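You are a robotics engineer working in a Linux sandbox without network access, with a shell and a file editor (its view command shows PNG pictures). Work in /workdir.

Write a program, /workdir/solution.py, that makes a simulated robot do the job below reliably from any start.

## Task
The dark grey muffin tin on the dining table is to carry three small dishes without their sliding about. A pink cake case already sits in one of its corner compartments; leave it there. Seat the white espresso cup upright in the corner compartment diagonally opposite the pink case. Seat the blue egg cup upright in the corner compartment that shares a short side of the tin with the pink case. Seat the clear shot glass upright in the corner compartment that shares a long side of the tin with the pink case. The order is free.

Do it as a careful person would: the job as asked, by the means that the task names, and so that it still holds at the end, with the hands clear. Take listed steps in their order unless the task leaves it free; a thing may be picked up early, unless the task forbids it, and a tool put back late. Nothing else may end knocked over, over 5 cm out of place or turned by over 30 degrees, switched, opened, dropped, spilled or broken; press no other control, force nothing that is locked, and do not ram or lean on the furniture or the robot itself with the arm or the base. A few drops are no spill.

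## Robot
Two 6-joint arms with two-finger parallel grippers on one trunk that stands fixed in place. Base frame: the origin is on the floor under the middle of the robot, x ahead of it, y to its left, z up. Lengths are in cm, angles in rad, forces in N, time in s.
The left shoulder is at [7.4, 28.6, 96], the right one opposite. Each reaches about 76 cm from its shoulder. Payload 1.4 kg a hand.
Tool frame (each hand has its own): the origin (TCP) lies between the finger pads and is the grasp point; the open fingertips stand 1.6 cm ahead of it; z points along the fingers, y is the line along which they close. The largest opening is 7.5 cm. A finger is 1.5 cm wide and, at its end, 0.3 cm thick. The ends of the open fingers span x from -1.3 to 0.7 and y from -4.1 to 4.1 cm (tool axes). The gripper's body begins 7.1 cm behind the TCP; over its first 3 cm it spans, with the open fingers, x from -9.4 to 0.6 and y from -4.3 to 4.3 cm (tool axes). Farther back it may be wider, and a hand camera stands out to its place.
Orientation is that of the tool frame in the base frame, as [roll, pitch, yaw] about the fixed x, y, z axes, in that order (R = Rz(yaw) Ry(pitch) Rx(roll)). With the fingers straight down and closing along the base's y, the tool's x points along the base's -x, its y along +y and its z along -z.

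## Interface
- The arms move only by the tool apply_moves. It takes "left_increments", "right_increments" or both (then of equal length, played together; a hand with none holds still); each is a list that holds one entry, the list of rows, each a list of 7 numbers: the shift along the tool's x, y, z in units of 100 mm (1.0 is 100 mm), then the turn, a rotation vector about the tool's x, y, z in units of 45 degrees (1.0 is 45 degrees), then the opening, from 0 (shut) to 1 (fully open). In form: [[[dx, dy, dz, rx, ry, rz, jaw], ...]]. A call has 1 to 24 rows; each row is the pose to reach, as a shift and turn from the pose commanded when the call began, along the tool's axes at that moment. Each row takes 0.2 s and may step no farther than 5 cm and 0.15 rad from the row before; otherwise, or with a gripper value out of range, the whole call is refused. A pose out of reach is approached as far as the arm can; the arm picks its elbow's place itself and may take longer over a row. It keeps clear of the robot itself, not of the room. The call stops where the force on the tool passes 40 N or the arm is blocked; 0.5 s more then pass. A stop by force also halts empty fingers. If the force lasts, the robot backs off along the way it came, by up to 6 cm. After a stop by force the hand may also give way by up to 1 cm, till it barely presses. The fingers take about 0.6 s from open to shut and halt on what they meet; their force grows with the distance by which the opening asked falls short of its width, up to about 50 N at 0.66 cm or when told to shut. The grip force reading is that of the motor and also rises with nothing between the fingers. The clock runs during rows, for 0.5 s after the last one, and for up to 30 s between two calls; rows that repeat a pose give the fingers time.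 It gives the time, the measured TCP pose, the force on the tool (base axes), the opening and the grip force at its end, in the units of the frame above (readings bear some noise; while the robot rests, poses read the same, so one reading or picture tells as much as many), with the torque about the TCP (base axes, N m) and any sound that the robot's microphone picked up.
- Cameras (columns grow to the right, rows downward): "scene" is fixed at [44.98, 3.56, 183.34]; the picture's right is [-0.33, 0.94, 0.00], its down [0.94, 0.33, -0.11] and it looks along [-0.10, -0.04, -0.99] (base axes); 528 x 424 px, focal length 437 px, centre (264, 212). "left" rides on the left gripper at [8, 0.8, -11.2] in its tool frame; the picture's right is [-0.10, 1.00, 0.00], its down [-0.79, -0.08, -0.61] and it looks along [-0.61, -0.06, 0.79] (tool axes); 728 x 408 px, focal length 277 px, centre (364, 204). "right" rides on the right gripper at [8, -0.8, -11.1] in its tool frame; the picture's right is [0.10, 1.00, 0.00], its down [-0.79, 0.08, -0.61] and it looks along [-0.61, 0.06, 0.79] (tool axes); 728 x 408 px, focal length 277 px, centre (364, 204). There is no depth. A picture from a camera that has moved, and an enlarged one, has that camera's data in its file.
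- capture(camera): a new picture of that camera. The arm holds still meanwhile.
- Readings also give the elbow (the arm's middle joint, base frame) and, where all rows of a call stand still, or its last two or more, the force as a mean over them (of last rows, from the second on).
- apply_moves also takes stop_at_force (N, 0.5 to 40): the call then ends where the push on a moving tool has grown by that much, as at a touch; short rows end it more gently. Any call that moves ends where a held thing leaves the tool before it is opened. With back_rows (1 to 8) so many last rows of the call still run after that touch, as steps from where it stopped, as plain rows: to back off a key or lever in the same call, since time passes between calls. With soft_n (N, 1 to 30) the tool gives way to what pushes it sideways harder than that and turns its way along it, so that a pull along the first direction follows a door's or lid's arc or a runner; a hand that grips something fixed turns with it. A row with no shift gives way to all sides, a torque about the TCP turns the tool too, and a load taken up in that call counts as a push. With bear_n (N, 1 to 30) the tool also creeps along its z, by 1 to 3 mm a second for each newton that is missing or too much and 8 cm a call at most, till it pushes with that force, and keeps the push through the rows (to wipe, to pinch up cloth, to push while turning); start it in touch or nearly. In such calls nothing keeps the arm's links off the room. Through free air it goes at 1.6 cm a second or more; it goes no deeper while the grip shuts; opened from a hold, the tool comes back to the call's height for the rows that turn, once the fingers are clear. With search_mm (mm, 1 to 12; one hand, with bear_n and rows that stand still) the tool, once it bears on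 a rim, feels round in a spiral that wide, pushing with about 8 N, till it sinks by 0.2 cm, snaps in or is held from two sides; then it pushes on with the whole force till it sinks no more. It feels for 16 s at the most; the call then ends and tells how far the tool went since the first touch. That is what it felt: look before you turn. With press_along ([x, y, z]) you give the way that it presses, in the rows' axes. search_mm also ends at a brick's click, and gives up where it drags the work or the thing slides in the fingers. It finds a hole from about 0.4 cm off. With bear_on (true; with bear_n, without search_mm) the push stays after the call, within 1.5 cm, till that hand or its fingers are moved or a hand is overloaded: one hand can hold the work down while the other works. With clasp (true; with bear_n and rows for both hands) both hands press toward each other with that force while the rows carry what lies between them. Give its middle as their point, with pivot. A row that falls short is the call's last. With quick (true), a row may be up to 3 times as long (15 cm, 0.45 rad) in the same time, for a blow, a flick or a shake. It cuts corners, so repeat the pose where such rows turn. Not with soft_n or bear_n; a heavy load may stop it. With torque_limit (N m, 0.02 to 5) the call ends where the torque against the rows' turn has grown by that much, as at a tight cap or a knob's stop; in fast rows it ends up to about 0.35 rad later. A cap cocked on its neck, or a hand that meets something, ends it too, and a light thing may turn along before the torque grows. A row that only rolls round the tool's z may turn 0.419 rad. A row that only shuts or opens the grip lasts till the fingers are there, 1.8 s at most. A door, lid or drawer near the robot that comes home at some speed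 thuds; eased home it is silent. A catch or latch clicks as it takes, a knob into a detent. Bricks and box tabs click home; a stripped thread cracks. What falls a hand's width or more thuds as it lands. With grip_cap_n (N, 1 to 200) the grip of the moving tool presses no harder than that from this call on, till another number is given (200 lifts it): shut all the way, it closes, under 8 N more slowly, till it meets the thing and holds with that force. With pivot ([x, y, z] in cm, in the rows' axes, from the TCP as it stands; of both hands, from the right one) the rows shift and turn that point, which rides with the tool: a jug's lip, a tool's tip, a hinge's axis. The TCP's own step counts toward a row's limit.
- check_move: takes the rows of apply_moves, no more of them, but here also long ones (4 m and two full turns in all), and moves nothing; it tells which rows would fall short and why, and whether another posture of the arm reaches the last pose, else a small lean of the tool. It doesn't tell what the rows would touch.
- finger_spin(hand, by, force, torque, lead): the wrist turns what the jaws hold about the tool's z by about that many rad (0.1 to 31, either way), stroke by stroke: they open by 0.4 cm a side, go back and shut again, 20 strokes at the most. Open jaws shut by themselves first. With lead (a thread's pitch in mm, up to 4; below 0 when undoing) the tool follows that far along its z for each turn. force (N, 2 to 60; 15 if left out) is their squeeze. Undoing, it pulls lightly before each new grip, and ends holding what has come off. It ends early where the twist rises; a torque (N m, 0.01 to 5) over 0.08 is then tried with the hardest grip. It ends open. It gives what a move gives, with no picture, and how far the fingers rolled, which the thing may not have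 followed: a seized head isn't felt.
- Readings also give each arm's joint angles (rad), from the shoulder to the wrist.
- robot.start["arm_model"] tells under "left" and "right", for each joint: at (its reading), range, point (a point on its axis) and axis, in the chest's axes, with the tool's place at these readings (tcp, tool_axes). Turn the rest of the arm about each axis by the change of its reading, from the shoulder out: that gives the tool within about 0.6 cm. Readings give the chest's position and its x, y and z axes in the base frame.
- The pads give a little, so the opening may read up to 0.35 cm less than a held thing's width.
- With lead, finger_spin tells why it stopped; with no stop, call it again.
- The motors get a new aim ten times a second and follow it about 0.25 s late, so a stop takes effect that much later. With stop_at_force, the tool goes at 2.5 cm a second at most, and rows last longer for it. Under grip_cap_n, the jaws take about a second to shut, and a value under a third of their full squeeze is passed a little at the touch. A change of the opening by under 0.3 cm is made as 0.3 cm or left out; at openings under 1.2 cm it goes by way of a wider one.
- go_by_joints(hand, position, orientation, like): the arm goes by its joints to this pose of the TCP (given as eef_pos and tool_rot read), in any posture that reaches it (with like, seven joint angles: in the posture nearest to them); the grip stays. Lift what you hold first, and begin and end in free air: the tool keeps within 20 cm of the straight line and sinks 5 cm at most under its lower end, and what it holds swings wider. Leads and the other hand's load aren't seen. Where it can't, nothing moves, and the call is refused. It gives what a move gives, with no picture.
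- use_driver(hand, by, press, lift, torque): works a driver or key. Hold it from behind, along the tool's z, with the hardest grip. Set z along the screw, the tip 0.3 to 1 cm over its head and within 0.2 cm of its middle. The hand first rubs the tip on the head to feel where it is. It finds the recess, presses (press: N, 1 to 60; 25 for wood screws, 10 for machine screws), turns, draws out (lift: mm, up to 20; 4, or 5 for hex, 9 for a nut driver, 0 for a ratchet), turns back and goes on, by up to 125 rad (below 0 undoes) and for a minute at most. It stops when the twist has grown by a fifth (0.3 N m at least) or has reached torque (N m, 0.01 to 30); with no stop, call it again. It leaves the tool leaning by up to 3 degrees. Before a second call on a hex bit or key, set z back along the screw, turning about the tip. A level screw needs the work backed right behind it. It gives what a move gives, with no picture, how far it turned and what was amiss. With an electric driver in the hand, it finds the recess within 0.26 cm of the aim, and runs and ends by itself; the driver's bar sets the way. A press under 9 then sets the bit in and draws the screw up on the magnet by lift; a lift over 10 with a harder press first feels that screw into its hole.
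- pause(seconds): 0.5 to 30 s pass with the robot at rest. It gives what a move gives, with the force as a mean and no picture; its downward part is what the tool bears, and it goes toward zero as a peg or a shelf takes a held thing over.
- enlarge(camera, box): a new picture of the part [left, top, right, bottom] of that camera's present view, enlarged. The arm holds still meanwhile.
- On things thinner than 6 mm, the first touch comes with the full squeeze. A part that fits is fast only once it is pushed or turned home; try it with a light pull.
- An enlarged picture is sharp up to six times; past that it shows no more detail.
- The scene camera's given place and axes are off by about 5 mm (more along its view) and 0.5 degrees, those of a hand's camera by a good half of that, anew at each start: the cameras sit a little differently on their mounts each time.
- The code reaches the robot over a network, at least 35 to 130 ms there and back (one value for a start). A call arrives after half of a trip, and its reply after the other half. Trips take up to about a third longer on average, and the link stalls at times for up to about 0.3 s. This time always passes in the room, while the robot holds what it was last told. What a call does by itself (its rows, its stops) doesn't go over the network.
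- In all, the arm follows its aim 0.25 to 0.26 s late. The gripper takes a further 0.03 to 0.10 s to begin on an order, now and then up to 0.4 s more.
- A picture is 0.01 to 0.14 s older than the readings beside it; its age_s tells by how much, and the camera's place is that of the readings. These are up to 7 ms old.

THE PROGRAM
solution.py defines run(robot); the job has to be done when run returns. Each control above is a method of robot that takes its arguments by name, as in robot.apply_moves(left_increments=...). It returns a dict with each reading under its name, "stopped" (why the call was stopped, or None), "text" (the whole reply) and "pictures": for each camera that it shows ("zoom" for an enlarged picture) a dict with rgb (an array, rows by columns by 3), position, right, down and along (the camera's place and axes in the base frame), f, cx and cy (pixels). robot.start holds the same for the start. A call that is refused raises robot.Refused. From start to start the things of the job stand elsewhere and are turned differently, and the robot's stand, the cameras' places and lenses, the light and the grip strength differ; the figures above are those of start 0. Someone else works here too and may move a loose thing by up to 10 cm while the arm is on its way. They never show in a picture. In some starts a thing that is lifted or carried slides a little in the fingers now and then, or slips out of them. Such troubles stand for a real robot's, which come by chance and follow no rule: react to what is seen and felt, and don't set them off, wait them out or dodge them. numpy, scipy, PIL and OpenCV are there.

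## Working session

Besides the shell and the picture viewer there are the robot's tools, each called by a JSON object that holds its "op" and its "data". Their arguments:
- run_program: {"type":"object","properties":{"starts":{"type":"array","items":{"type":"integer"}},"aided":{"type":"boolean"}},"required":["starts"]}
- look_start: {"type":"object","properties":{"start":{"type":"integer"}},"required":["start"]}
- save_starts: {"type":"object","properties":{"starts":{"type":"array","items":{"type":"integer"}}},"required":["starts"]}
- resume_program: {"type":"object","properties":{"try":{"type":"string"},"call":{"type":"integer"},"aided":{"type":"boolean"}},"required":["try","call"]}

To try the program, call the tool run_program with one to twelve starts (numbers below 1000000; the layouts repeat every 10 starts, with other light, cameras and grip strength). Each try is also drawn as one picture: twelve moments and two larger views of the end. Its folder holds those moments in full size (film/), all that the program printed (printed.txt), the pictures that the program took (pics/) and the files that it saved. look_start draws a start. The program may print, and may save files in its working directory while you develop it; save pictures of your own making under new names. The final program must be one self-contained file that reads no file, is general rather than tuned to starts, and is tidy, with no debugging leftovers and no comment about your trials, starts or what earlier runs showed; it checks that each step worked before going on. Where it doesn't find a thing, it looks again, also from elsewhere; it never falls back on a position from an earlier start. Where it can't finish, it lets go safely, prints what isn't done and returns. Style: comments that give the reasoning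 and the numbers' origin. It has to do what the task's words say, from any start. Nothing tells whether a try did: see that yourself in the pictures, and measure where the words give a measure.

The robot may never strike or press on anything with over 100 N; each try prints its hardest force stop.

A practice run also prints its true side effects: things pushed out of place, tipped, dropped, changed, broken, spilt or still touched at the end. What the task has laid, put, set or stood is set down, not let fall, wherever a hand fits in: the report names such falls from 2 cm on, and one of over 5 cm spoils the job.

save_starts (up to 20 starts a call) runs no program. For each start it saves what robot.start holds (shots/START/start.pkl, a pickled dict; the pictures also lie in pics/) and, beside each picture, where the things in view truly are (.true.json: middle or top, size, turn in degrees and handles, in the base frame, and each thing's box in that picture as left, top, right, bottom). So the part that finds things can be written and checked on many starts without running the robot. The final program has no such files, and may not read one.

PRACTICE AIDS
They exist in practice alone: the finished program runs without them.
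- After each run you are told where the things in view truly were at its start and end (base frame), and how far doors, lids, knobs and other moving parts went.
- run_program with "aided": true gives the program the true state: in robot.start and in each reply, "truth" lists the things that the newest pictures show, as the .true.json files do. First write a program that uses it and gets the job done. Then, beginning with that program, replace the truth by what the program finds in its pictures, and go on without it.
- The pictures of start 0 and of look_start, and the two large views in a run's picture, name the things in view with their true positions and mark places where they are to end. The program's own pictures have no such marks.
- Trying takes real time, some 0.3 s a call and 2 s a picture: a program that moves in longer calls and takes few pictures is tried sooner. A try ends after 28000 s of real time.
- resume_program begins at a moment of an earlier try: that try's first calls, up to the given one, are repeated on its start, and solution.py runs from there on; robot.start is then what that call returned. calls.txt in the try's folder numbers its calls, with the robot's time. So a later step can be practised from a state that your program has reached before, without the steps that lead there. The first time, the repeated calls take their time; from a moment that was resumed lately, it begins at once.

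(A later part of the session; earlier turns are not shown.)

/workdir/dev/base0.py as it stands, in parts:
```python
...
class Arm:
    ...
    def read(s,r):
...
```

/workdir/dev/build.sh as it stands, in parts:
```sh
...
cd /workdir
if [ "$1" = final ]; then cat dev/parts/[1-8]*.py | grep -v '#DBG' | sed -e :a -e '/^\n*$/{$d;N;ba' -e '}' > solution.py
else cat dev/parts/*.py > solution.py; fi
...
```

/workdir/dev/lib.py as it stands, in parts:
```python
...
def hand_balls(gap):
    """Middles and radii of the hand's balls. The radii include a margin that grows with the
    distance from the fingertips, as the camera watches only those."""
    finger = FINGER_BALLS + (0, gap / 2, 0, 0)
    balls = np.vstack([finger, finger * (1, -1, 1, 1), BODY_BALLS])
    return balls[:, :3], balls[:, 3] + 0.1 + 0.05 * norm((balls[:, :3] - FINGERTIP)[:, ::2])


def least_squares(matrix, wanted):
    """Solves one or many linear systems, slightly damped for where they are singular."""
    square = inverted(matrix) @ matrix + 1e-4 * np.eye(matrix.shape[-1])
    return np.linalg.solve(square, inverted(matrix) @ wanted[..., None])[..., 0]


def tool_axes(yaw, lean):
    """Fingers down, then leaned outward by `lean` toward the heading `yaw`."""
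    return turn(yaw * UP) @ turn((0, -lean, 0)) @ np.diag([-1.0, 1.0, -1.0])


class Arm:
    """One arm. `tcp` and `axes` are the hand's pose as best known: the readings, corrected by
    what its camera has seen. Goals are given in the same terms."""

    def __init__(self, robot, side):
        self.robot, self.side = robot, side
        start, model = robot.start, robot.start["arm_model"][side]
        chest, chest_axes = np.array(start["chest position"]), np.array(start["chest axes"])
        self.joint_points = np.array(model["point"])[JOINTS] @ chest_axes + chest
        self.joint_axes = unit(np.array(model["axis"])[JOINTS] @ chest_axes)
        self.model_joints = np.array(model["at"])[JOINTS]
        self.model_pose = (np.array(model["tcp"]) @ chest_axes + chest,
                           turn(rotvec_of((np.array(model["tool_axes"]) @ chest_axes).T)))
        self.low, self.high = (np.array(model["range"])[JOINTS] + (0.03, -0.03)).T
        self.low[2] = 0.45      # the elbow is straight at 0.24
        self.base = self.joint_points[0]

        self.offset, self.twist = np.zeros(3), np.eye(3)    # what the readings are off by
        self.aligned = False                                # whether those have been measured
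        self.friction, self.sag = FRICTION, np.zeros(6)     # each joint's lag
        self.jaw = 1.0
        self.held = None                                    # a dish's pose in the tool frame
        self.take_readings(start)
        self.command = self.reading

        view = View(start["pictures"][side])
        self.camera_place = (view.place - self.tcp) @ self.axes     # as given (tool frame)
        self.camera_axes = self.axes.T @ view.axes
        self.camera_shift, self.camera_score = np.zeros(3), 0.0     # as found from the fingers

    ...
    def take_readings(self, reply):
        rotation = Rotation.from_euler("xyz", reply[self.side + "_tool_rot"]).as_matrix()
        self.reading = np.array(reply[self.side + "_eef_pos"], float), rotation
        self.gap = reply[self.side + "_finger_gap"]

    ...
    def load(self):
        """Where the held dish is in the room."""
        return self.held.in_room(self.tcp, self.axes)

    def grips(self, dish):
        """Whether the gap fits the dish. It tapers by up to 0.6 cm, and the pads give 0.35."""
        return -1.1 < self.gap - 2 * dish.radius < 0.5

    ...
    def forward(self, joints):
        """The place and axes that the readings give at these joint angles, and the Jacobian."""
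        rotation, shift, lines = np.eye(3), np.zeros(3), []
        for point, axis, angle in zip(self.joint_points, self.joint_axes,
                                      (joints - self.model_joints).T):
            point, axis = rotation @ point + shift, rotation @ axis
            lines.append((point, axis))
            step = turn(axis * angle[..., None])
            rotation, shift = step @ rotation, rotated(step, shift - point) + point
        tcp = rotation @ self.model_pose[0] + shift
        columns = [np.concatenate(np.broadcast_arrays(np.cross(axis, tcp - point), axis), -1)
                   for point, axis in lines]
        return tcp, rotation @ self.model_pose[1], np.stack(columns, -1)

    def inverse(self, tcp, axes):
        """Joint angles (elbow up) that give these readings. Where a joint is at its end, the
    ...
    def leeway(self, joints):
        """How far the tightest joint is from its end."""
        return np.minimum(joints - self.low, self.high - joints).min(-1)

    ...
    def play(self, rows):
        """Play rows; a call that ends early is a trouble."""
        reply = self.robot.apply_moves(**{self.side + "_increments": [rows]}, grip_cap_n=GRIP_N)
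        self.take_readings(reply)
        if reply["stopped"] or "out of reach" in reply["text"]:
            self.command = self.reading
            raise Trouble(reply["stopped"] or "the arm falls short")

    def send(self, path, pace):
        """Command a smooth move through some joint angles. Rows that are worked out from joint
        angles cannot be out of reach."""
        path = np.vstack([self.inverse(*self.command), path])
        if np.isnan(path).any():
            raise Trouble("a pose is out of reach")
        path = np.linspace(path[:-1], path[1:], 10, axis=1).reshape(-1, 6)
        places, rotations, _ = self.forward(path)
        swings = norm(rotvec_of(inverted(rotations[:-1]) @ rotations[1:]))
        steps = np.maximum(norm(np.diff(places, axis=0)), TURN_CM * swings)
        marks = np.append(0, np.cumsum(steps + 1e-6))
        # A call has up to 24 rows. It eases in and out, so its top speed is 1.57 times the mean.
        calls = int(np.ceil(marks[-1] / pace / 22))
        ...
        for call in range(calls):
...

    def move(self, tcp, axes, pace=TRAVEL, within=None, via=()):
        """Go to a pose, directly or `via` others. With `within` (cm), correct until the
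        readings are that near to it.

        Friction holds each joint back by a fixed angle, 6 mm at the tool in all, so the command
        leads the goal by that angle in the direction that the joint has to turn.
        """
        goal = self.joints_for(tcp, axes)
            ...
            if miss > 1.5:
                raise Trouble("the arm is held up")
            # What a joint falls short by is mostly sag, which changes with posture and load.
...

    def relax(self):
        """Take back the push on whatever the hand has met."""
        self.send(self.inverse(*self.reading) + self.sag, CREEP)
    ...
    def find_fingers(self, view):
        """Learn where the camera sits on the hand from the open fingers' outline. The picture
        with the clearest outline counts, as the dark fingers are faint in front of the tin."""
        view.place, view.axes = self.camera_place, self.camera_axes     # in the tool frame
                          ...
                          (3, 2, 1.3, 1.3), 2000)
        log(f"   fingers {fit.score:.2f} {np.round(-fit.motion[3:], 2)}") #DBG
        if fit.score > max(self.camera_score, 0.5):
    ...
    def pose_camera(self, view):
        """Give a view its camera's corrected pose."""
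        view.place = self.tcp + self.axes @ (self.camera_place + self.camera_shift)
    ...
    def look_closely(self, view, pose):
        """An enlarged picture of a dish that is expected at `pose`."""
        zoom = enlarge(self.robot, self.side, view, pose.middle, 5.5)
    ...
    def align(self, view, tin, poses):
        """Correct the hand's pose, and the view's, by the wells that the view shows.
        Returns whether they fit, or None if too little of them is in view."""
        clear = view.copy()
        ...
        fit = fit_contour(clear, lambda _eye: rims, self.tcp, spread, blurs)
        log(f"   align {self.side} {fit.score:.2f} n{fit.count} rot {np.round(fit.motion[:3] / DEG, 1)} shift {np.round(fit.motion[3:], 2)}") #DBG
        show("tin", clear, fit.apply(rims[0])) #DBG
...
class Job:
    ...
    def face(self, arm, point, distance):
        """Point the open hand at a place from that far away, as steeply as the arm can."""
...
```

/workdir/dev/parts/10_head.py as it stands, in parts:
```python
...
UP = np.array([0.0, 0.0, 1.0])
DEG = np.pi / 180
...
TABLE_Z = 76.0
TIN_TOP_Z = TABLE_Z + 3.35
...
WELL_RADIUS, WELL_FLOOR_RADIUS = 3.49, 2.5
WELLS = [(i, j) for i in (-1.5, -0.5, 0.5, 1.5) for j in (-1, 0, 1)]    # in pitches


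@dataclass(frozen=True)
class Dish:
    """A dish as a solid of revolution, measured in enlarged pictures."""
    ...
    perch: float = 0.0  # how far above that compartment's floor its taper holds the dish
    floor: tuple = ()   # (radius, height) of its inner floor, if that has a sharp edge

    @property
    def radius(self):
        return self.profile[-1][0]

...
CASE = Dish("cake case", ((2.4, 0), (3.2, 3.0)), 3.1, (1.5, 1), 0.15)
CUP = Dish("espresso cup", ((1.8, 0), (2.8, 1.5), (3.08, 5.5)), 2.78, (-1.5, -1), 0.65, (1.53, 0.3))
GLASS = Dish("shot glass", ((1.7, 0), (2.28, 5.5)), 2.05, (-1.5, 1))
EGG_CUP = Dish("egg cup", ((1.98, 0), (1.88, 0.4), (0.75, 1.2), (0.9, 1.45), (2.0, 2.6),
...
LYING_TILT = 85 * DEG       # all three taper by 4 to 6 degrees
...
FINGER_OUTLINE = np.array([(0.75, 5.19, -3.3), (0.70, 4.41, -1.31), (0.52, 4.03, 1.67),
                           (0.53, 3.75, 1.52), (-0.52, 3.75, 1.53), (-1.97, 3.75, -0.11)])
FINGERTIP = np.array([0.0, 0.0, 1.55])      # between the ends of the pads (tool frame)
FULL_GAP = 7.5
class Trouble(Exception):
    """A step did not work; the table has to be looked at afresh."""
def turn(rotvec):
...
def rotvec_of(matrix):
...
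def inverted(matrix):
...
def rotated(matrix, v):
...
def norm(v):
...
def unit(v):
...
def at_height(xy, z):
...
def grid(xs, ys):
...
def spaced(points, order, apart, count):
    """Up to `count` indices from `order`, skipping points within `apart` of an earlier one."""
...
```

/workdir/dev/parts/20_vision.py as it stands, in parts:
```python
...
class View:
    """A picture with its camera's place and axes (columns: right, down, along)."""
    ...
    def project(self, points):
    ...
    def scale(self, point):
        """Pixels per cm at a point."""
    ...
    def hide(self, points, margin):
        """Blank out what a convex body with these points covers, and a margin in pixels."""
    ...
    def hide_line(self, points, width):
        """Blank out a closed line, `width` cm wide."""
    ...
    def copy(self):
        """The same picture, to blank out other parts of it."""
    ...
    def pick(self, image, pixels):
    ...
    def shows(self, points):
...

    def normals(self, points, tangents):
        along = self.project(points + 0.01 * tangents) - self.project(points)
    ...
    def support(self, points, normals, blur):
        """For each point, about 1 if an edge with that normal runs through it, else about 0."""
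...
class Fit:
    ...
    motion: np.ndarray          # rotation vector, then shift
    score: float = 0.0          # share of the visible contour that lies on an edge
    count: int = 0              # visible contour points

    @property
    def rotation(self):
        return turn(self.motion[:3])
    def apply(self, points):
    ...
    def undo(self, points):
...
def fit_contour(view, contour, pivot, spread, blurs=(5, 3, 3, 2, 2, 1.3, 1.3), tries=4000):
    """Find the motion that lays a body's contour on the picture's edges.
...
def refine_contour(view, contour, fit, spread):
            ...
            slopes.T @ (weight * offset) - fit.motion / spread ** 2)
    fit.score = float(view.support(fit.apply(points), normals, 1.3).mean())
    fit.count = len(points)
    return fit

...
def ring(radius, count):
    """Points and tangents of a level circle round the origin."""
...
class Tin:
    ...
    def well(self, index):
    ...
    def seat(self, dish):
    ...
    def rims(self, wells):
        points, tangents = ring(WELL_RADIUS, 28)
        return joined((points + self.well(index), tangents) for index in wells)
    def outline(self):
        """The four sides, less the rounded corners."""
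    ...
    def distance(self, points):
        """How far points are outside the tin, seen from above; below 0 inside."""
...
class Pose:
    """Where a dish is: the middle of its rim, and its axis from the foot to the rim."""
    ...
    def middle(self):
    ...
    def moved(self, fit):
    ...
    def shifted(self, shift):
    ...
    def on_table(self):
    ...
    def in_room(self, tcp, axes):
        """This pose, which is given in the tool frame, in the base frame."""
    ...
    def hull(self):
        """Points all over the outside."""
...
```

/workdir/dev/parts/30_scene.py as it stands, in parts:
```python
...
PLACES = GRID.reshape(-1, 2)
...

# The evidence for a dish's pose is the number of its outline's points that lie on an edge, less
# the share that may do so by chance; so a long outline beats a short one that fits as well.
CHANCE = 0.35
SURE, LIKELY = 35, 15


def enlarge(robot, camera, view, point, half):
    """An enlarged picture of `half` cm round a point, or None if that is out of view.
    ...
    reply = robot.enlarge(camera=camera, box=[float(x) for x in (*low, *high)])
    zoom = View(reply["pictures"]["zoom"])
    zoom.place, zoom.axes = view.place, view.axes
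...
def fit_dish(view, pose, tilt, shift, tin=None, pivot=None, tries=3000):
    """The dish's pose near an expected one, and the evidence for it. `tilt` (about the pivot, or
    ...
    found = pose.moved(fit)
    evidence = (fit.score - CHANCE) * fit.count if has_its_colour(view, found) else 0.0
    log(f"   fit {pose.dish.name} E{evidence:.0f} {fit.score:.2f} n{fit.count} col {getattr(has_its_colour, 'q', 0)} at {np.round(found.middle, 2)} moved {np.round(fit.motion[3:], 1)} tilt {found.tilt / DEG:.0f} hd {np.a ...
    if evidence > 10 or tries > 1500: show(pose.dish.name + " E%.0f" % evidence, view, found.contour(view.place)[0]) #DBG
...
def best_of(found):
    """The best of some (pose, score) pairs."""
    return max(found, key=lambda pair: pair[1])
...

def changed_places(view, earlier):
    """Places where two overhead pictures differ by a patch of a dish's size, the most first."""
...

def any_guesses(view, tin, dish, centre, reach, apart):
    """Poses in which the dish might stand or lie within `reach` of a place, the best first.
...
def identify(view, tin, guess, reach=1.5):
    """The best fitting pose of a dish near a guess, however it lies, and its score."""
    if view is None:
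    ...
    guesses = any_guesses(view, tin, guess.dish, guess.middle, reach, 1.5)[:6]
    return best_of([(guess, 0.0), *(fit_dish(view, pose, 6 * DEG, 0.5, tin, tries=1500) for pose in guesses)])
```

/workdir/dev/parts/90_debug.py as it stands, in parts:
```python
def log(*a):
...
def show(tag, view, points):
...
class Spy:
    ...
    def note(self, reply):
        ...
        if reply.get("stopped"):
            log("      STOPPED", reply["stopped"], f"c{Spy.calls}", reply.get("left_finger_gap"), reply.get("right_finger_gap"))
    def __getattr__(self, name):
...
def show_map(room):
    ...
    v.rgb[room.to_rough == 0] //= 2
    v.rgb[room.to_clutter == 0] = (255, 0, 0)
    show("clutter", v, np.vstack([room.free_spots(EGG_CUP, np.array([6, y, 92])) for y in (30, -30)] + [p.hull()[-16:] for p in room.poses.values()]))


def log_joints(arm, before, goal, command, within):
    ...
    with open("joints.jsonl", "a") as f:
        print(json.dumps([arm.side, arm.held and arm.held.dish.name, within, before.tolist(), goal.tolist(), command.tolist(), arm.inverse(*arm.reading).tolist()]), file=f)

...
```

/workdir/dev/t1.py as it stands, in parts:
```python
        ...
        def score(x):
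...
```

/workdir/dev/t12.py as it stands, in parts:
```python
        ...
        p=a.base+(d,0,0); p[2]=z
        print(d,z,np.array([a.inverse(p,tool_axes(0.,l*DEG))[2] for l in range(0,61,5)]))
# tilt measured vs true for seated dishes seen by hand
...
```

```bash
cd /workdir; cp -r dev/parts dev/parts_v2; python3 - <<'E'
def sub(p,a,b):
    p='dev/parts/'+p; s=open(p).read(); assert s.count(a)==1,(p,a,s.count(a)); open(p,'w').write(s.replace(a,b))

# ---- vision
sub('20_vision.py','''    def normals(self, points, tangents):''','''    def slope(self):
        """For each pixel, by what share the colour that changes most does so to the next."""
        return np.sqrt(sum((cv2.Sobel(self.log, -1, *order) / 8) ** 2
                           for order in ((1, 0), (0, 1))).max(2))

    def normals(self, points, tangents):''')
sub('20_vision.py','''    score: float = 0.0          # share of the visible contour that lies on an edge
    count: int = 0              # visible contour points
''','''    count: int = 0              # visible contour points
    score: float = 0.0          # the share of them that lie on an edge
    strength: float = 0.0       # the same, but an edge of 5 % a pixel counts only half
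''')
sub('20_vision.py','''    fit.score = float(view.support(fit.apply(points), normals, 1.3).mean())
    fit.count = len(points)
''','''    support = view.support(fit.apply(points), normals, 1.3)
    fit.count, fit.score = len(points), support.mean()
    fit.strength = np.mean(support * contrast ** 2 / (contrast ** 2 + 0.05 ** 2))
''')

# ---- scene
sub('30_scene.py','''# The evidence for a dish's pose is the number of its outline's points that lie on an edge, less
# the share that may do so by chance; so a long outline beats a short one that fits as well.
CHANCE = 0.35
SURE, LIKELY = 35, 15
''','''# The evidence for a dish's pose is the number of its outline's points that lie on a clear edge,
# less the share that may do so by chance; so a long outline beats a short one that fits as well.
# China gives 40 to 120 and the glass 25 to 55. From above, an empty well's floor can pass for
# the glass with up to 25; from near it cannot.
CHANCE = 0.15
SURE, LIKELY = 30, 15
''')
sub('30_scene.py','''    evidence = (fit.score - CHANCE) * fit.count if''','''    evidence = (fit.strength - CHANCE) * fit.count if''')
sub('30_scene.py','''E{evidence:.0f} {fit.score:.2f} n''','''E{evidence:.0f} {fit.strength:.2f} n''')
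s=open('dev/parts/30_scene.py').read()
a=s.index('def changed_places'); b=s.index('def any_guesses')
open('dev/parts/30_scene.py','w').write(s[:a]+s[b:])
sub('30_scene.py','''    """The best fitting pose of a dish near a guess, however it lies, and its score."""''','''    """The best fitting pose of a dish near a guess, however it lies, and its evidence."""''')
sub('30_scene.py','''    return best_of([(guess, 0.0), *(fit_dish(view, pose, 6 * DEG, 0.5, tin, tries=1500) for pose in guesses)])''','''    fits = [fit_dish(view, pose, 6 * DEG, 0.5, tin, tries=1500) for pose in guesses]
    return best_of([(guess, 0.0), *fits])''')
sub('30_scene.py','''    """The best of some (pose, score) pairs."""''','''    """The best of some (pose, evidence) pairs."""''')
E
cat > dev/parts/35_room.py <<'E'
# ------------------------------------------------------------------------ what is on the table

CLUTTER_TOP_Z = TABLE_Z + 13    # one picture tells no height, so take that of a fruit bowl
CLUTTER_SLOPE = 0.11    # wires and fruit change by more a pixel, a cloth's hem and shadows by less


class Room:
    """The tin, the dishes and the rest of the table, as of one overhead picture.

    `first` is the earliest such picture. Edges that it lacks are of things that have moved."""

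    def __init__(self, overhead, tin, first):
        self.overhead, self.tin = overhead, tin
        self.slope = overhead.slope()
        self.novelty = np.maximum(self.slope - cv2.dilate(first.slope(), np.ones((3, 3))), 0)
        self.unknown = overhead.copy()      # all that is accounted for gets blanked out in it
        corners = tin.corners()
        self.unknown.hide(np.vstack([corners, at_height(corners, TABLE_Z)]), 5)

        # Only what lies behind the tin's front is certain to be table. The floor beside the
        # table is less than 60 % as light as its top; shadows are lighter.
        front, ahead = corners[:, 0].min() + 3, overhead.copy()
        ahead.hide(at_height(grid((-100, front), (-150, 150)).reshape(-1, 2), TABLE_Z), 0)
        beside = np.abs(tin.distance(at_height(PLACES, 0)) - 6) < 2
        samples = overhead.project(at_height(PLACES[beside & (PLACES[:, 0] > front)], TABLE_Z))
        light = overhead.log.mean(2)
        self.ahead = ahead.free > 0
        self.dark = light < np.median(overhead.pick(light, samples)) - 0.5

        self.poses = {}
        self.add(tin.seat(CASE))

    def add(self, pose):
        """Take note of a dish, and map how far each pixel is from anything unknown, in cm."""
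        self.poses[pose.dish] = pose
        self.unknown.hide(pose.hull(), 7)
        unknown = self.unknown.free > 0
        clutter = unknown & self.ahead & (self.slope > CLUTTER_SLOPE)
        strays = unknown & (self.novelty > CLUTTER_SLOPE)
        self.to_clutter, self.to_strays, self.to_rough = (
            cv2.distanceTransform(np.uint8(~mask), cv2.DIST_L2, 5)
            / self.overhead.scale(self.tin.centre)
            for mask in (clutter | strays, strays, clutter | (unknown & self.dark) | ~self.ahead))

    def others(self, dish):
        return [pose for pose in self.poses.values() if pose.dish is not dish]

    def is_seated(self, pose):
        """Whether a dish stands upright in its own well, whose floor leaves it 0.8 cm of play."""
        off = pose.foot - self.tin.seat(pose.dish).foot
        return pose.tilt < pose.dish.slant and norm(off[:2]) < 1.3 and abs(off[2]) < 0.5

    def dropped(self, pose, way=-UP):
        """A pose slid along a downward line to where the dish meets the table or the tin."""
        shifts = np.arange(-4, 12, 0.1)[:, None] * way / -way[2]
        # Shrunk by a tenth, a dish that is seen a little askew does not catch in its well.
        points = pose.middle + 0.9 * (pose.hull() - pose.middle) + shifts[:, None]
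        sunk = ((points[..., 2] < TABLE_Z) | (self.tin.clearance(points) < 0)).any(1)
        return pose.shifted(shifts[max(sunk.argmax() - 2, 0)])

    def settled(self, pose):
        """A pose made exact, if it is near to one in which the dish rests on the table."""
        tilt = min((0, LYING_TILT, np.pi), key=lambda rest: abs(rest - pose.tilt))
        if (self.tin.distance(pose.middle) < 1 or abs(tilt - pose.tilt) > 8 * DEG
                or abs(pose.bottom - TABLE_Z) > 1.2):
            return pose
        axis = np.sin(tilt) * unit(at_height(pose.axis, 0)) + np.cos(tilt) * UP
        return Pose(pose.dish, pose.rim, axis).on_table()

    def blank(self, view, dish):
        """A copy of a view without the edges of the tin and of the other dishes."""
        if view is None:
            return None
        view = view.copy()
        for index in WELLS:
            view.hide_line(self.tin.rims([index])[0], 0.2)
        view.hide_line(self.tin.corners(), 0.2)
        for pose in self.others(dish):
            view.hide(pose.hull(), 3)
        return view

    def new_places(self, dish):
        """Places round which there are new edges that no other dish explains, the most first."""
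        view = self.blank(self.overhead, dish)
        # Grain makes up to 2 % a pixel. The blur gathers an outline into a hill in its middle.
        novelty = np.clip(self.novelty - 0.02, 0, CLUTTER_SLOPE) * view.free
        novelty = cv2.GaussianBlur(novelty, (0, 0), 2 * view.scale(self.tin.centre))
        places = at_height(PLACES, TIN_TOP_Z + 1)
        amount = view.pick(novelty, view.project(places))
        order = np.argsort(-amount)
        log("   new", [(np.round(places[k, :2]).tolist(), round(float(amount[k] * 1000), 1)) for k in spaced(places, order, 4.0, 10)]) #DBG
        return places[spaced(places, order[amount[order] > 0.001], 4.0, 8)]

    def clearance(self, points, dish):
        """Distance from the table, the tin and the dishes other than this one."""
        return np.min([points[..., 2] - TABLE_Z, self.tin.clearance(points),
                       *(pose.clearance(points) for pose in self.others(dish))], 0)

    def clutter_clearance(self, points, strays_only=False):
        """Distance from all unknown things, or only from those that have come since the start."""
        distances = self.to_strays if strays_only else self.to_clutter
        aside = self.overhead.pick(distances, self.overhead.project(points))
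        return np.maximum(aside, points[..., 2] - CLUTTER_TOP_Z)

    def free_spots(self, dish, base):
        """Bare places on the table within an arm's easy reach, near to the dish's seat."""
        places = at_height(PLACES, TABLE_Z)
        bare = self.overhead.pick(self.to_rough, self.overhead.project(places))
        space = np.min([bare + 2, self.tin.distance(places),
                        *(pose.clearance(places + UP) for pose in self.others(dish))], 0)
        # The hand can lean every way only at about 40 cm from the arm's base.
        cost = (np.abs(norm((places - base)[:, :2]) - 40) + 1.5 * np.maximum(11 - space, 0)
                + 0.1 * norm(places - self.tin.well(dish.well)))
        order = np.argsort(cost)
        return places[spaced(places, order[(space[order] > 6) & (cost[order] < 25)], 8.0, 2)]


E
cat > dev/parts/40_arm.py <<'E'
# ------------------------------------------------------------------------------------ the arms

JOINTS = [0, 1, 3, 4, 5, 6]     # the third of the seven readings is no joint
ELBOW, ROLL = 2, 5              # among those six
# How far each joint stays behind its command after a slow move, either way (measured).
FRICTION = np.array([0.0038, 0.0105, 0.0090, 0.0070, 0.0062, 0.0055])
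# What the readings may be off by: each joint's angle, and a shift that includes the overhead
# camera's error. These nine numbers tell the hand's true pose within 0.2 cm in any posture.
BIAS_SPREAD = np.append(np.array([0.5, 0.5, 1, 3, 2, 2]) * DEG, (1.5, 1.5, 0.5))
GRIP_N = 20         # some twenty times a dish's weight, and far from harming china or glass
TRAVEL, CARRY, CREEP = 2.7, 1.3, 0.7        # mean cm a row
TURN_CM = 33        # a row may go 5 cm or 0.15 rad, so a radian counts as this many cm

# The hand as balls (x, y, z, radius in the tool frame), from overhead pictures of it. A finger
# is a flat wedge with a heel that stands far out; its y counts from its gripping face.
FINGER_BALLS = np.array([
    (-0.35, 0.15, 1.4, 0.2), (0.35, 0.15, 1.4, 0.2), (-1.1, 0.2, 0.5, 0.25), (0.4, 0.25, 0.2, 0.3),
    (-1.9, 0.25, -0.4, 0.3), (0.3, 0.35, -1.2, 0.4), (-3.0, 0.35, -1.5, 0.45),
    (-4.3, 0.5, -2.7, 0.6), (0.1, 0.6, -2.8, 0.7), (-6.3, 0.9, -4.4, 1.0), (-8.7, 1.1, -5.2, 1.1),
    (-3.0, 1.1, -5.0, 1.2), (-0.3, 1.1, -5.2, 1.2)])
BODY_BALLS = np.array([
    (-8.0, 0, -7.5, 2.0), (-1.0, 0, -7.0, 1.8), (-4.5, 0, -8.0, 3.2), (-4.5, 0, -12.0, 3.4),
    (-4.5, 0, -16.6, 4.8), (2.0, 0, -12.0, 0.8), (5.0, 0, -12.0, 0.8), (8.0, 0, -12.0, 2.0)])


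def hand_balls(gap):
    """Middles and radii of the hand's balls. The radii include a margin that grows with the
    distance from the fingertips, as the camera watches only those."""
    finger = FINGER_BALLS + (0, gap / 2, 0, 0)
    balls = np.vstack([finger, finger * (1, -1, 1, 1), BODY_BALLS])
    return balls[:, :3], balls[:, 3] + 0.1 + 0.05 * norm((balls[:, :3] - FINGERTIP)[:, ::2])


def least_squares(matrix, wanted):
    """Solves one or many linear systems, slightly damped for where they are singular."""
    square = inverted(matrix) @ matrix + 1e-4 * np.eye(matrix.shape[-1])
    return np.linalg.solve(square, inverted(matrix) @ wanted[..., None])[..., 0]


def pose_error(tcp, axes, at, at_axes):
    """The shift and the turn that lead from the second pose to the first."""
    return np.concatenate([tcp - at, rotvec_of(axes @ inverted(at_axes))], -1)


def tool_axes(yaw, lean):
    """Fingers down, then leaned outward by `lean` toward the heading `yaw`."""
    return turn(yaw * UP) @ turn((0, -lean, 0)) @ np.diag([-1.0, 1.0, -1.0])


class Arm:
    """One arm. `tcp` and `axes` are the hand's pose as best known: the readings, corrected by
    what its camera has seen. Goals are given in the same terms."""

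    def __init__(self, robot, side):
        self.robot, self.side = robot, side
        start, model = robot.start, robot.start["arm_model"][side]
        chest, chest_axes = np.array(start["chest position"]), np.array(start["chest axes"])
        self.joint_points = np.array(model["point"])[JOINTS] @ chest_axes + chest
        self.joint_axes = unit(np.array(model["axis"])[JOINTS] @ chest_axes)
        self.model_joints = np.array(model["at"])[JOINTS]
        self.model_pose = (np.array(model["tcp"]) @ chest_axes + chest,
                           turn(rotvec_of((np.array(model["tool_axes"]) @ chest_axes).T)))
        self.low, self.high = (np.array(model["range"])[JOINTS] + (0.03, -0.03)).T
        # The elbow is straight at 0.24. Near to that, its friction reads as a force of 40 N.
        self.low[ELBOW] = 0.7
        self.base = self.joint_points[0]

        self.bias, self.doubt = np.zeros(9), np.diag(BIAS_SPREAD ** 2)
        self.aligned = False                                # whether the bias has been measured
        self.friction, self.sag = FRICTION, np.zeros(6)     # each joint's lag
        self.jaw = 1.0
        self.held = None                                    # a dish's pose in the tool frame
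        self.take_readings(start)
        self.commanded = self.joints

        view = View(start["pictures"][side])
        self.camera_place = (view.place - self.tcp) @ self.axes     # as given (tool frame)
        self.camera_axes = self.axes.T @ view.axes
        self.camera_shift, self.camera_score = np.zeros(3), 0.0     # as found from the fingers

    # -- state

    def take_readings(self, reply):
        self.joints = np.array(reply[self.side + "_joint angles"])[JOINTS]
        self.gap = reply[self.side + "_finger_gap"]
        self.follow(np.array(reply[self.side + "_eef_pos"]),
                    Rotation.from_euler("xyz", reply[self.side + "_tool_rot"]).as_matrix())

    def follow(self, tcp, axes):
        """Take on the joint angles that give this reading; it is finer than their own."""
        for _ in range(4):
            *at, jacobian = self.forward(self.joints)
            self.joints = self.joints + least_squares(jacobian, pose_error(tcp, axes, *at))

    @property
    def tcp(self):
        return self.pose_at(self.joints)[0]

    @property
    def axes(self):
        return self.pose_at(self.joints)[1]

    @property
    def load(self):
        """Where the held dish is in the room."""
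        return self.held.in_room(self.tcp, self.axes)

    def grips(self, dish):
        """Whether the gap fits the dish. It tapers by up to 0.6 cm, and the pads give 0.35."""
        return -1.1 < self.gap - 2 * dish.radius < 0.5

    def bearing(self, point):
        return np.arctan2(point[..., 1] - self.base[1], point[..., 0] - self.base[0])

    # -- kinematics, for one pose or for many at once

    def forward(self, joints):
        """The place and axes that the readings give at these joint angles, and the Jacobian."""
        rotation, shift, lines = np.eye(3), np.zeros(3), []
        for point, axis, angle in zip(self.joint_points, self.joint_axes,
                                      (joints - self.model_joints).T):
            point, axis = rotation @ point + shift, rotation @ axis
            lines.append((point, axis))
            step = turn(axis * angle[..., None])
            rotation, shift = step @ rotation, rotated(step, shift - point) + point
        tcp = rotation @ self.model_pose[0] + shift
        columns = [np.concatenate(np.broadcast_arrays(np.cross(axis, tcp - point), axis), -1)
                   for point, axis in lines]
        return tcp, rotation @ self.model_pose[1], np.stack(columns, -1)

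    def pose_at(self, joints):
        """As forward, but where the hand truly is."""
        tcp, axes, jacobian = self.forward(joints + self.bias[:6])
        return tcp + self.bias[6:], axes, jacobian

    def joints_for(self, tcp, axes):
        """Joint angles (elbow up) for a pose. Where a joint is at its end, the hand keeps to
        the place and leans instead; NaN if even that does not do."""
        joints = np.zeros(tcp.shape[:-1] + (6,)) + (0.0, 0.6, 1.7, 0.7, np.pi / 2, 0.0)
        sense = np.sign(self.joint_axes[0, 2])      # the arms are mirror images
        roll = self.bearing(tcp) - np.arctan2(-axes[..., 0, 1], axes[..., 1, 1])
        joints[..., 0] = sense * self.bearing(tcp)
        joints[..., ROLL] = sense * ((roll + np.pi) % (2 * np.pi) - np.pi)
        for _ in range(14):
            joints = np.clip(joints, self.low, self.high)
            *at, jacobian = self.pose_at(joints)
            error = pose_error(tcp, axes, *at)
            step = least_squares(jacobian, error)
            stuck = np.where(step < 0, joints <= self.low, joints >= self.high)
            step = least_squares(jacobian * ~stuck[..., None, :], error)
            joints += step / np.maximum(1, np.abs(step).max(-1, keepdims=True) / 0.4)
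        near = (norm(error[..., :3]) < 0.1) & (norm(error[..., 3:]) < 0.4)
        return np.where(near[..., None], np.clip(joints, self.low, self.high), np.nan)

    def leeway(self, joints):
        """How far the tightest joint is from its end."""
        return np.minimum(joints - self.low, self.high - joints).min(-1)

    # -- moving

    def play(self, rows):
        """Play rows; a call that ends early is a trouble."""
        reply = self.robot.apply_moves(**{self.side + "_increments": [rows]}, grip_cap_n=GRIP_N)
        self.take_readings(reply)
        if reply["stopped"] or "out of reach" in reply["text"]:
            self.commanded = self.joints
            raise Trouble(reply["stopped"] or "the arm falls short")

    def send(self, path, pace):
        """Command a smooth move through some joint angles. Rows that are worked out from joint
        angles cannot be out of reach."""
        path = np.vstack([self.commanded, path])
        if np.isnan(path).any():
            raise Trouble("a pose is out of reach")
        path = np.linspace(path[:-1], path[1:], 10, axis=1).reshape(-1, 6)
        places, rotations, _ = self.forward(path)
        swings = norm(rotvec_of(inverted(rotations[:-1]) @ rotations[1:]))
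        steps = np.maximum(norm(np.diff(places, axis=0)), TURN_CM * swings)
        marks = np.append(0, np.cumsum(steps + 1e-6))
        # A call has up to 24 rows. It eases in and out, so its top speed is 1.57 times the mean.
        calls = int(np.ceil(marks[-1] / pace / 22))
        count = int(np.ceil(marks[-1] / pace / calls)) + 2
        ease = (1 - np.cos(np.linspace(0, np.pi, count + 1)[1:])) / 2
        for call in range(calls):
            at = (call + ease) / calls * marks[-1]
            joints = np.stack([np.interp(at, marks, column) for column in path.T], 1)
            place, rotation, _ = self.forward(joints)
            start, axes, _ = self.forward(self.commanded)
            self.play(np.column_stack([(place - start) @ axes / 10,
                                       rotvec_of(axes.T @ rotation) / (np.pi / 4),
                                       np.full(count, self.jaw)]).tolist())
            self.commanded = joints[-1]

    def move(self, tcp, axes, pace=TRAVEL, within=None, via=()):
        """Go to a pose, directly or `via` others. With `within` (cm), correct until the
        readings are that near to it.

        Friction holds each joint back by a fixed angle, 6 mm at the tool in all, so the command
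        leads the goal by that angle in the direction that the joint has to turn.
        """
        goal = self.joints_for(tcp, axes)
        via = [self.joints_for(*pose) + self.sag for pose in via]
        for _ in range(3):
            before = self.joints #DBG
            way = np.sign(goal - self.joints) * (np.abs(goal - self.joints) > 0.0015)
            lead = np.where(way != 0, self.sag + way * self.friction, self.commanded - self.joints)
            self.send(np.clip([*via, goal + lead], self.low, self.high), pace)
            miss = norm(self.tcp - tcp)
            log(f"   move {self.side} {np.round(tcp, 1)} miss {np.round(self.tcp - tcp, 2)} gap {self.gap} elbow {self.joints[2]:.2f}") #DBG
            log_joints(self, before, goal, goal + lead, within) #DBG
            if within is None:
                return
            if miss > 1.5:
                raise Trouble("the arm is held up")
            # What a joint falls short by is mostly sag, which changes with posture and load.
            short = goal - self.joints
            self.sag = np.clip(self.sag + 0.7 * (way != 0) * short, -0.02, 0.02)
            self.friction = np.clip(self.friction + 0.2 * way * short, FRICTION / 3, 1.5 * FRICTION)
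            if miss < within:
                return
            via, pace = [], CREEP

    def relax(self):
        """Take back the push on whatever the hand has met."""
        self.send(self.joints + self.sag, CREEP)

    def back_off(self, distance):
        """Draw the hand back along its fingers."""
        self.move(self.tcp - distance * self.axes[:, 2], self.axes, CARRY)

    def set_gap(self, gap):
        self.jaw = float(np.clip(gap / FULL_GAP, 0, 1))
        self.play([[0.0] * 6 + [self.jaw]] * 3)

    # -- seeing

    def find_fingers(self, view):
        """Learn where the camera sits on the hand from the open fingers' outline. The picture
        with the clearest outline counts, as the dark fingers are faint in front of the tin."""
        view.place, view.axes = self.camera_place, self.camera_axes     # in the tool frame
        fit = fit_contour(view, finger_contour, FINGERTIP, (1e-4,) * 3 + (0.3,) * 3,
                          (3, 2, 1.3, 1.3), 2000)
        log(f"   fingers {fit.score:.2f} {np.round(-fit.motion[3:], 2)}") #DBG
        if fit.score > max(self.camera_score, 0.5):
            self.camera_shift, self.camera_score = -fit.motion[3:], fit.score

    def pose_camera(self, view):
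        """Give a view its camera's corrected pose."""
        view.place = self.tcp + self.axes @ (self.camera_place + self.camera_shift)
        view.axes = self.axes @ self.camera_axes

    def hide_hand(self, view):
        """Blank out the hand in a picture of its own camera."""
        root = [(0.9, 7.2, -5.6), (0.9, 3.75, -5.6), (-6.5, 3.75, -5.2)]
        finger = np.vstack([FINGER_OUTLINE, root]) - (0, (FULL_GAP - self.gap) / 2, 0)
        palm = np.array([(x, y, z) for x in (-9.4, 0.6) for y in (-6, 6) for z in (-5.6, -9)])
        for points in (finger, finger * (1, -1, 1), palm):
            view.hide(points @ self.axes.T + self.tcp, int(view.f / 90))

    def hide_arm(self, view):
        """Blank out the parked arm in an overhead picture; its elbow is 30 cm above its base."""
        hand = hand_balls(FULL_GAP)[0] @ self.axes.T + self.tcp
        view.hide(np.vstack([hand, self.base, self.base + 30 * UP]), int(5 * view.scale(self.tcp)))

    def look(self):
        view = View(self.robot.capture(camera=self.side)["pictures"][self.side])
        # The picture brings the newest readings along, in the form of its camera's pose.
        rotation = view.axes @ self.camera_axes.T
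        self.follow(view.place - rotation @ self.camera_place, rotation)
        if self.gap > FULL_GAP - 0.1 and self.camera_score < 0.9:
            self.find_fingers(view)
        self.pose_camera(view)
        self.hide_hand(view)
        return view

    def look_closely(self, view, pose):
        """An enlarged picture of a dish that is expected at `pose`."""
        zoom = enlarge(self.robot, self.side, view, pose.middle, 5.5)
        if zoom is not None:
            self.hide_hand(zoom)
        return zoom

    def align(self, view, tin, poses):
        """Correct the hand's pose, and the view's, by the wells that the view shows.
        Returns whether they fit, or None if too little of them is in view to tell."""
        clear = view.copy()
        for pose in poses:
            clear.hide(pose.hull(), 4)
        rims = tin.rims([index for index in WELLS if index != CASE.well])
        wells = clear.shows(rims[0]).sum() / RIM_POINTS
        if wells < (1.2 if self.aligned else 3.5):
            return None
        # At first the hand is off by up to 6 degrees and the overhead camera by up to 2 cm.
        if self.aligned:
            spread, blurs = np.repeat([0.6 * DEG, 0.4], 3), (5, 3, 3, 2, 2, 1.3)
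        else:
            spread, blurs = np.repeat([3.0 * DEG, 1.2], 3), (8, 8, 5, 5, 3, 3, 2, 2, 1.3)
        fit = fit_contour(clear, lambda _eye: rims, self.tcp, spread, blurs)
        log(f"   align {self.side} {fit.score:.2f} n{fit.count} rot {np.round(fit.motion[:3] / DEG, 1)} shift {np.round(fit.motion[3:], 2)}") #DBG
        show("tin", clear, fit.apply(rims[0])) #DBG
        if fit.score < 0.6:     # a true fit scores 0.75 to 0.95
            return False if wells > 2.5 else None

        # A Kalman filter's step. Five wells tell the pose within 0.1 cm and 0.2 degrees; the
        # bias is allowed to drift a little, as the joints bend with posture and load.
        tcp, axes, jacobian = self.pose_at(self.joints)
        effect = np.hstack([jacobian, np.eye(6, 3)])
        noise = np.diag(np.repeat([0.1, 0.2 * DEG], 3) ** 2) * 5 / wells
        doubt = self.doubt + np.diag(np.repeat([0.03 * DEG, 0.08], (6, 3)) ** 2)
        gain = doubt @ effect.T @ np.linalg.inv(effect @ doubt @ effect.T + noise)
        self.bias = self.bias + gain @ pose_error(fit.undo(tcp), fit.rotation.T @ axes, tcp, axes)
        self.doubt, self.aligned = doubt - gain @ effect @ doubt, True
        self.pose_camera(view)
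        return True


E
python3 - <<'E'
def sub(p,a,b):
    p='/workdir/dev/parts/'+p; s=open(p).read(); assert s.count(a)==1,(p,a,s.count(a)); open(p,'w').write(s.replace(a,b))
sub('20_vision.py','''ring(WELL_RADIUS, 28)''','''ring(WELL_RADIUS, RIM_POINTS)''')
sub('10_head.py','''for j in (-1, 0, 1)]    # in pitches
''','''for j in (-1, 0, 1)]    # in pitches
RIM_POINTS = 28                         # with which a well is sought in a picture
''')
sub('10_head.py','''    floor: tuple = ()   # (radius, height) of its inner floor, if that has a sharp edge
''','''    floor: tuple = ()   # (radius, height) of its inner floor, if that has a sharp edge
    # The most tilt that passes for upright. A flat foot either stands square on the well's floor
    # or leans far more than this against its wall, so this is just the error of a measurement.
    slant: float = 9 * DEG
''')
sub('10_head.py','''CUP = Dish("espresso cup", ((1.8, 0), (2.8, 1.5), (3.08, 5.5)), 2.78, (-1.5, -1), 0.65, (1.53, 0.3))''','''CUP = Dish("espresso cup", ((1.8, 0), (2.8, 1.5), (3.08, 5.5)), 2.78, (-1.5, -1), 0.65,
           (1.53, 0.3), 4.5 * DEG)      # it sits like a ball in a cone, at any small tilt''')
sub('90_debug.py','''arm.inverse(*arm.reading).tolist()''','''arm.joints.tolist()''')
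sub('90_debug.py','''    v.rgb[room.to_clutter == 0] = (255, 0, 0)
''','''    v.rgb[room.to_clutter == 0] = (255, 0, 0)
    v.rgb[room.to_strays == 0] = (255, 0, 255)
''')
E
```

```text
(no output)
```

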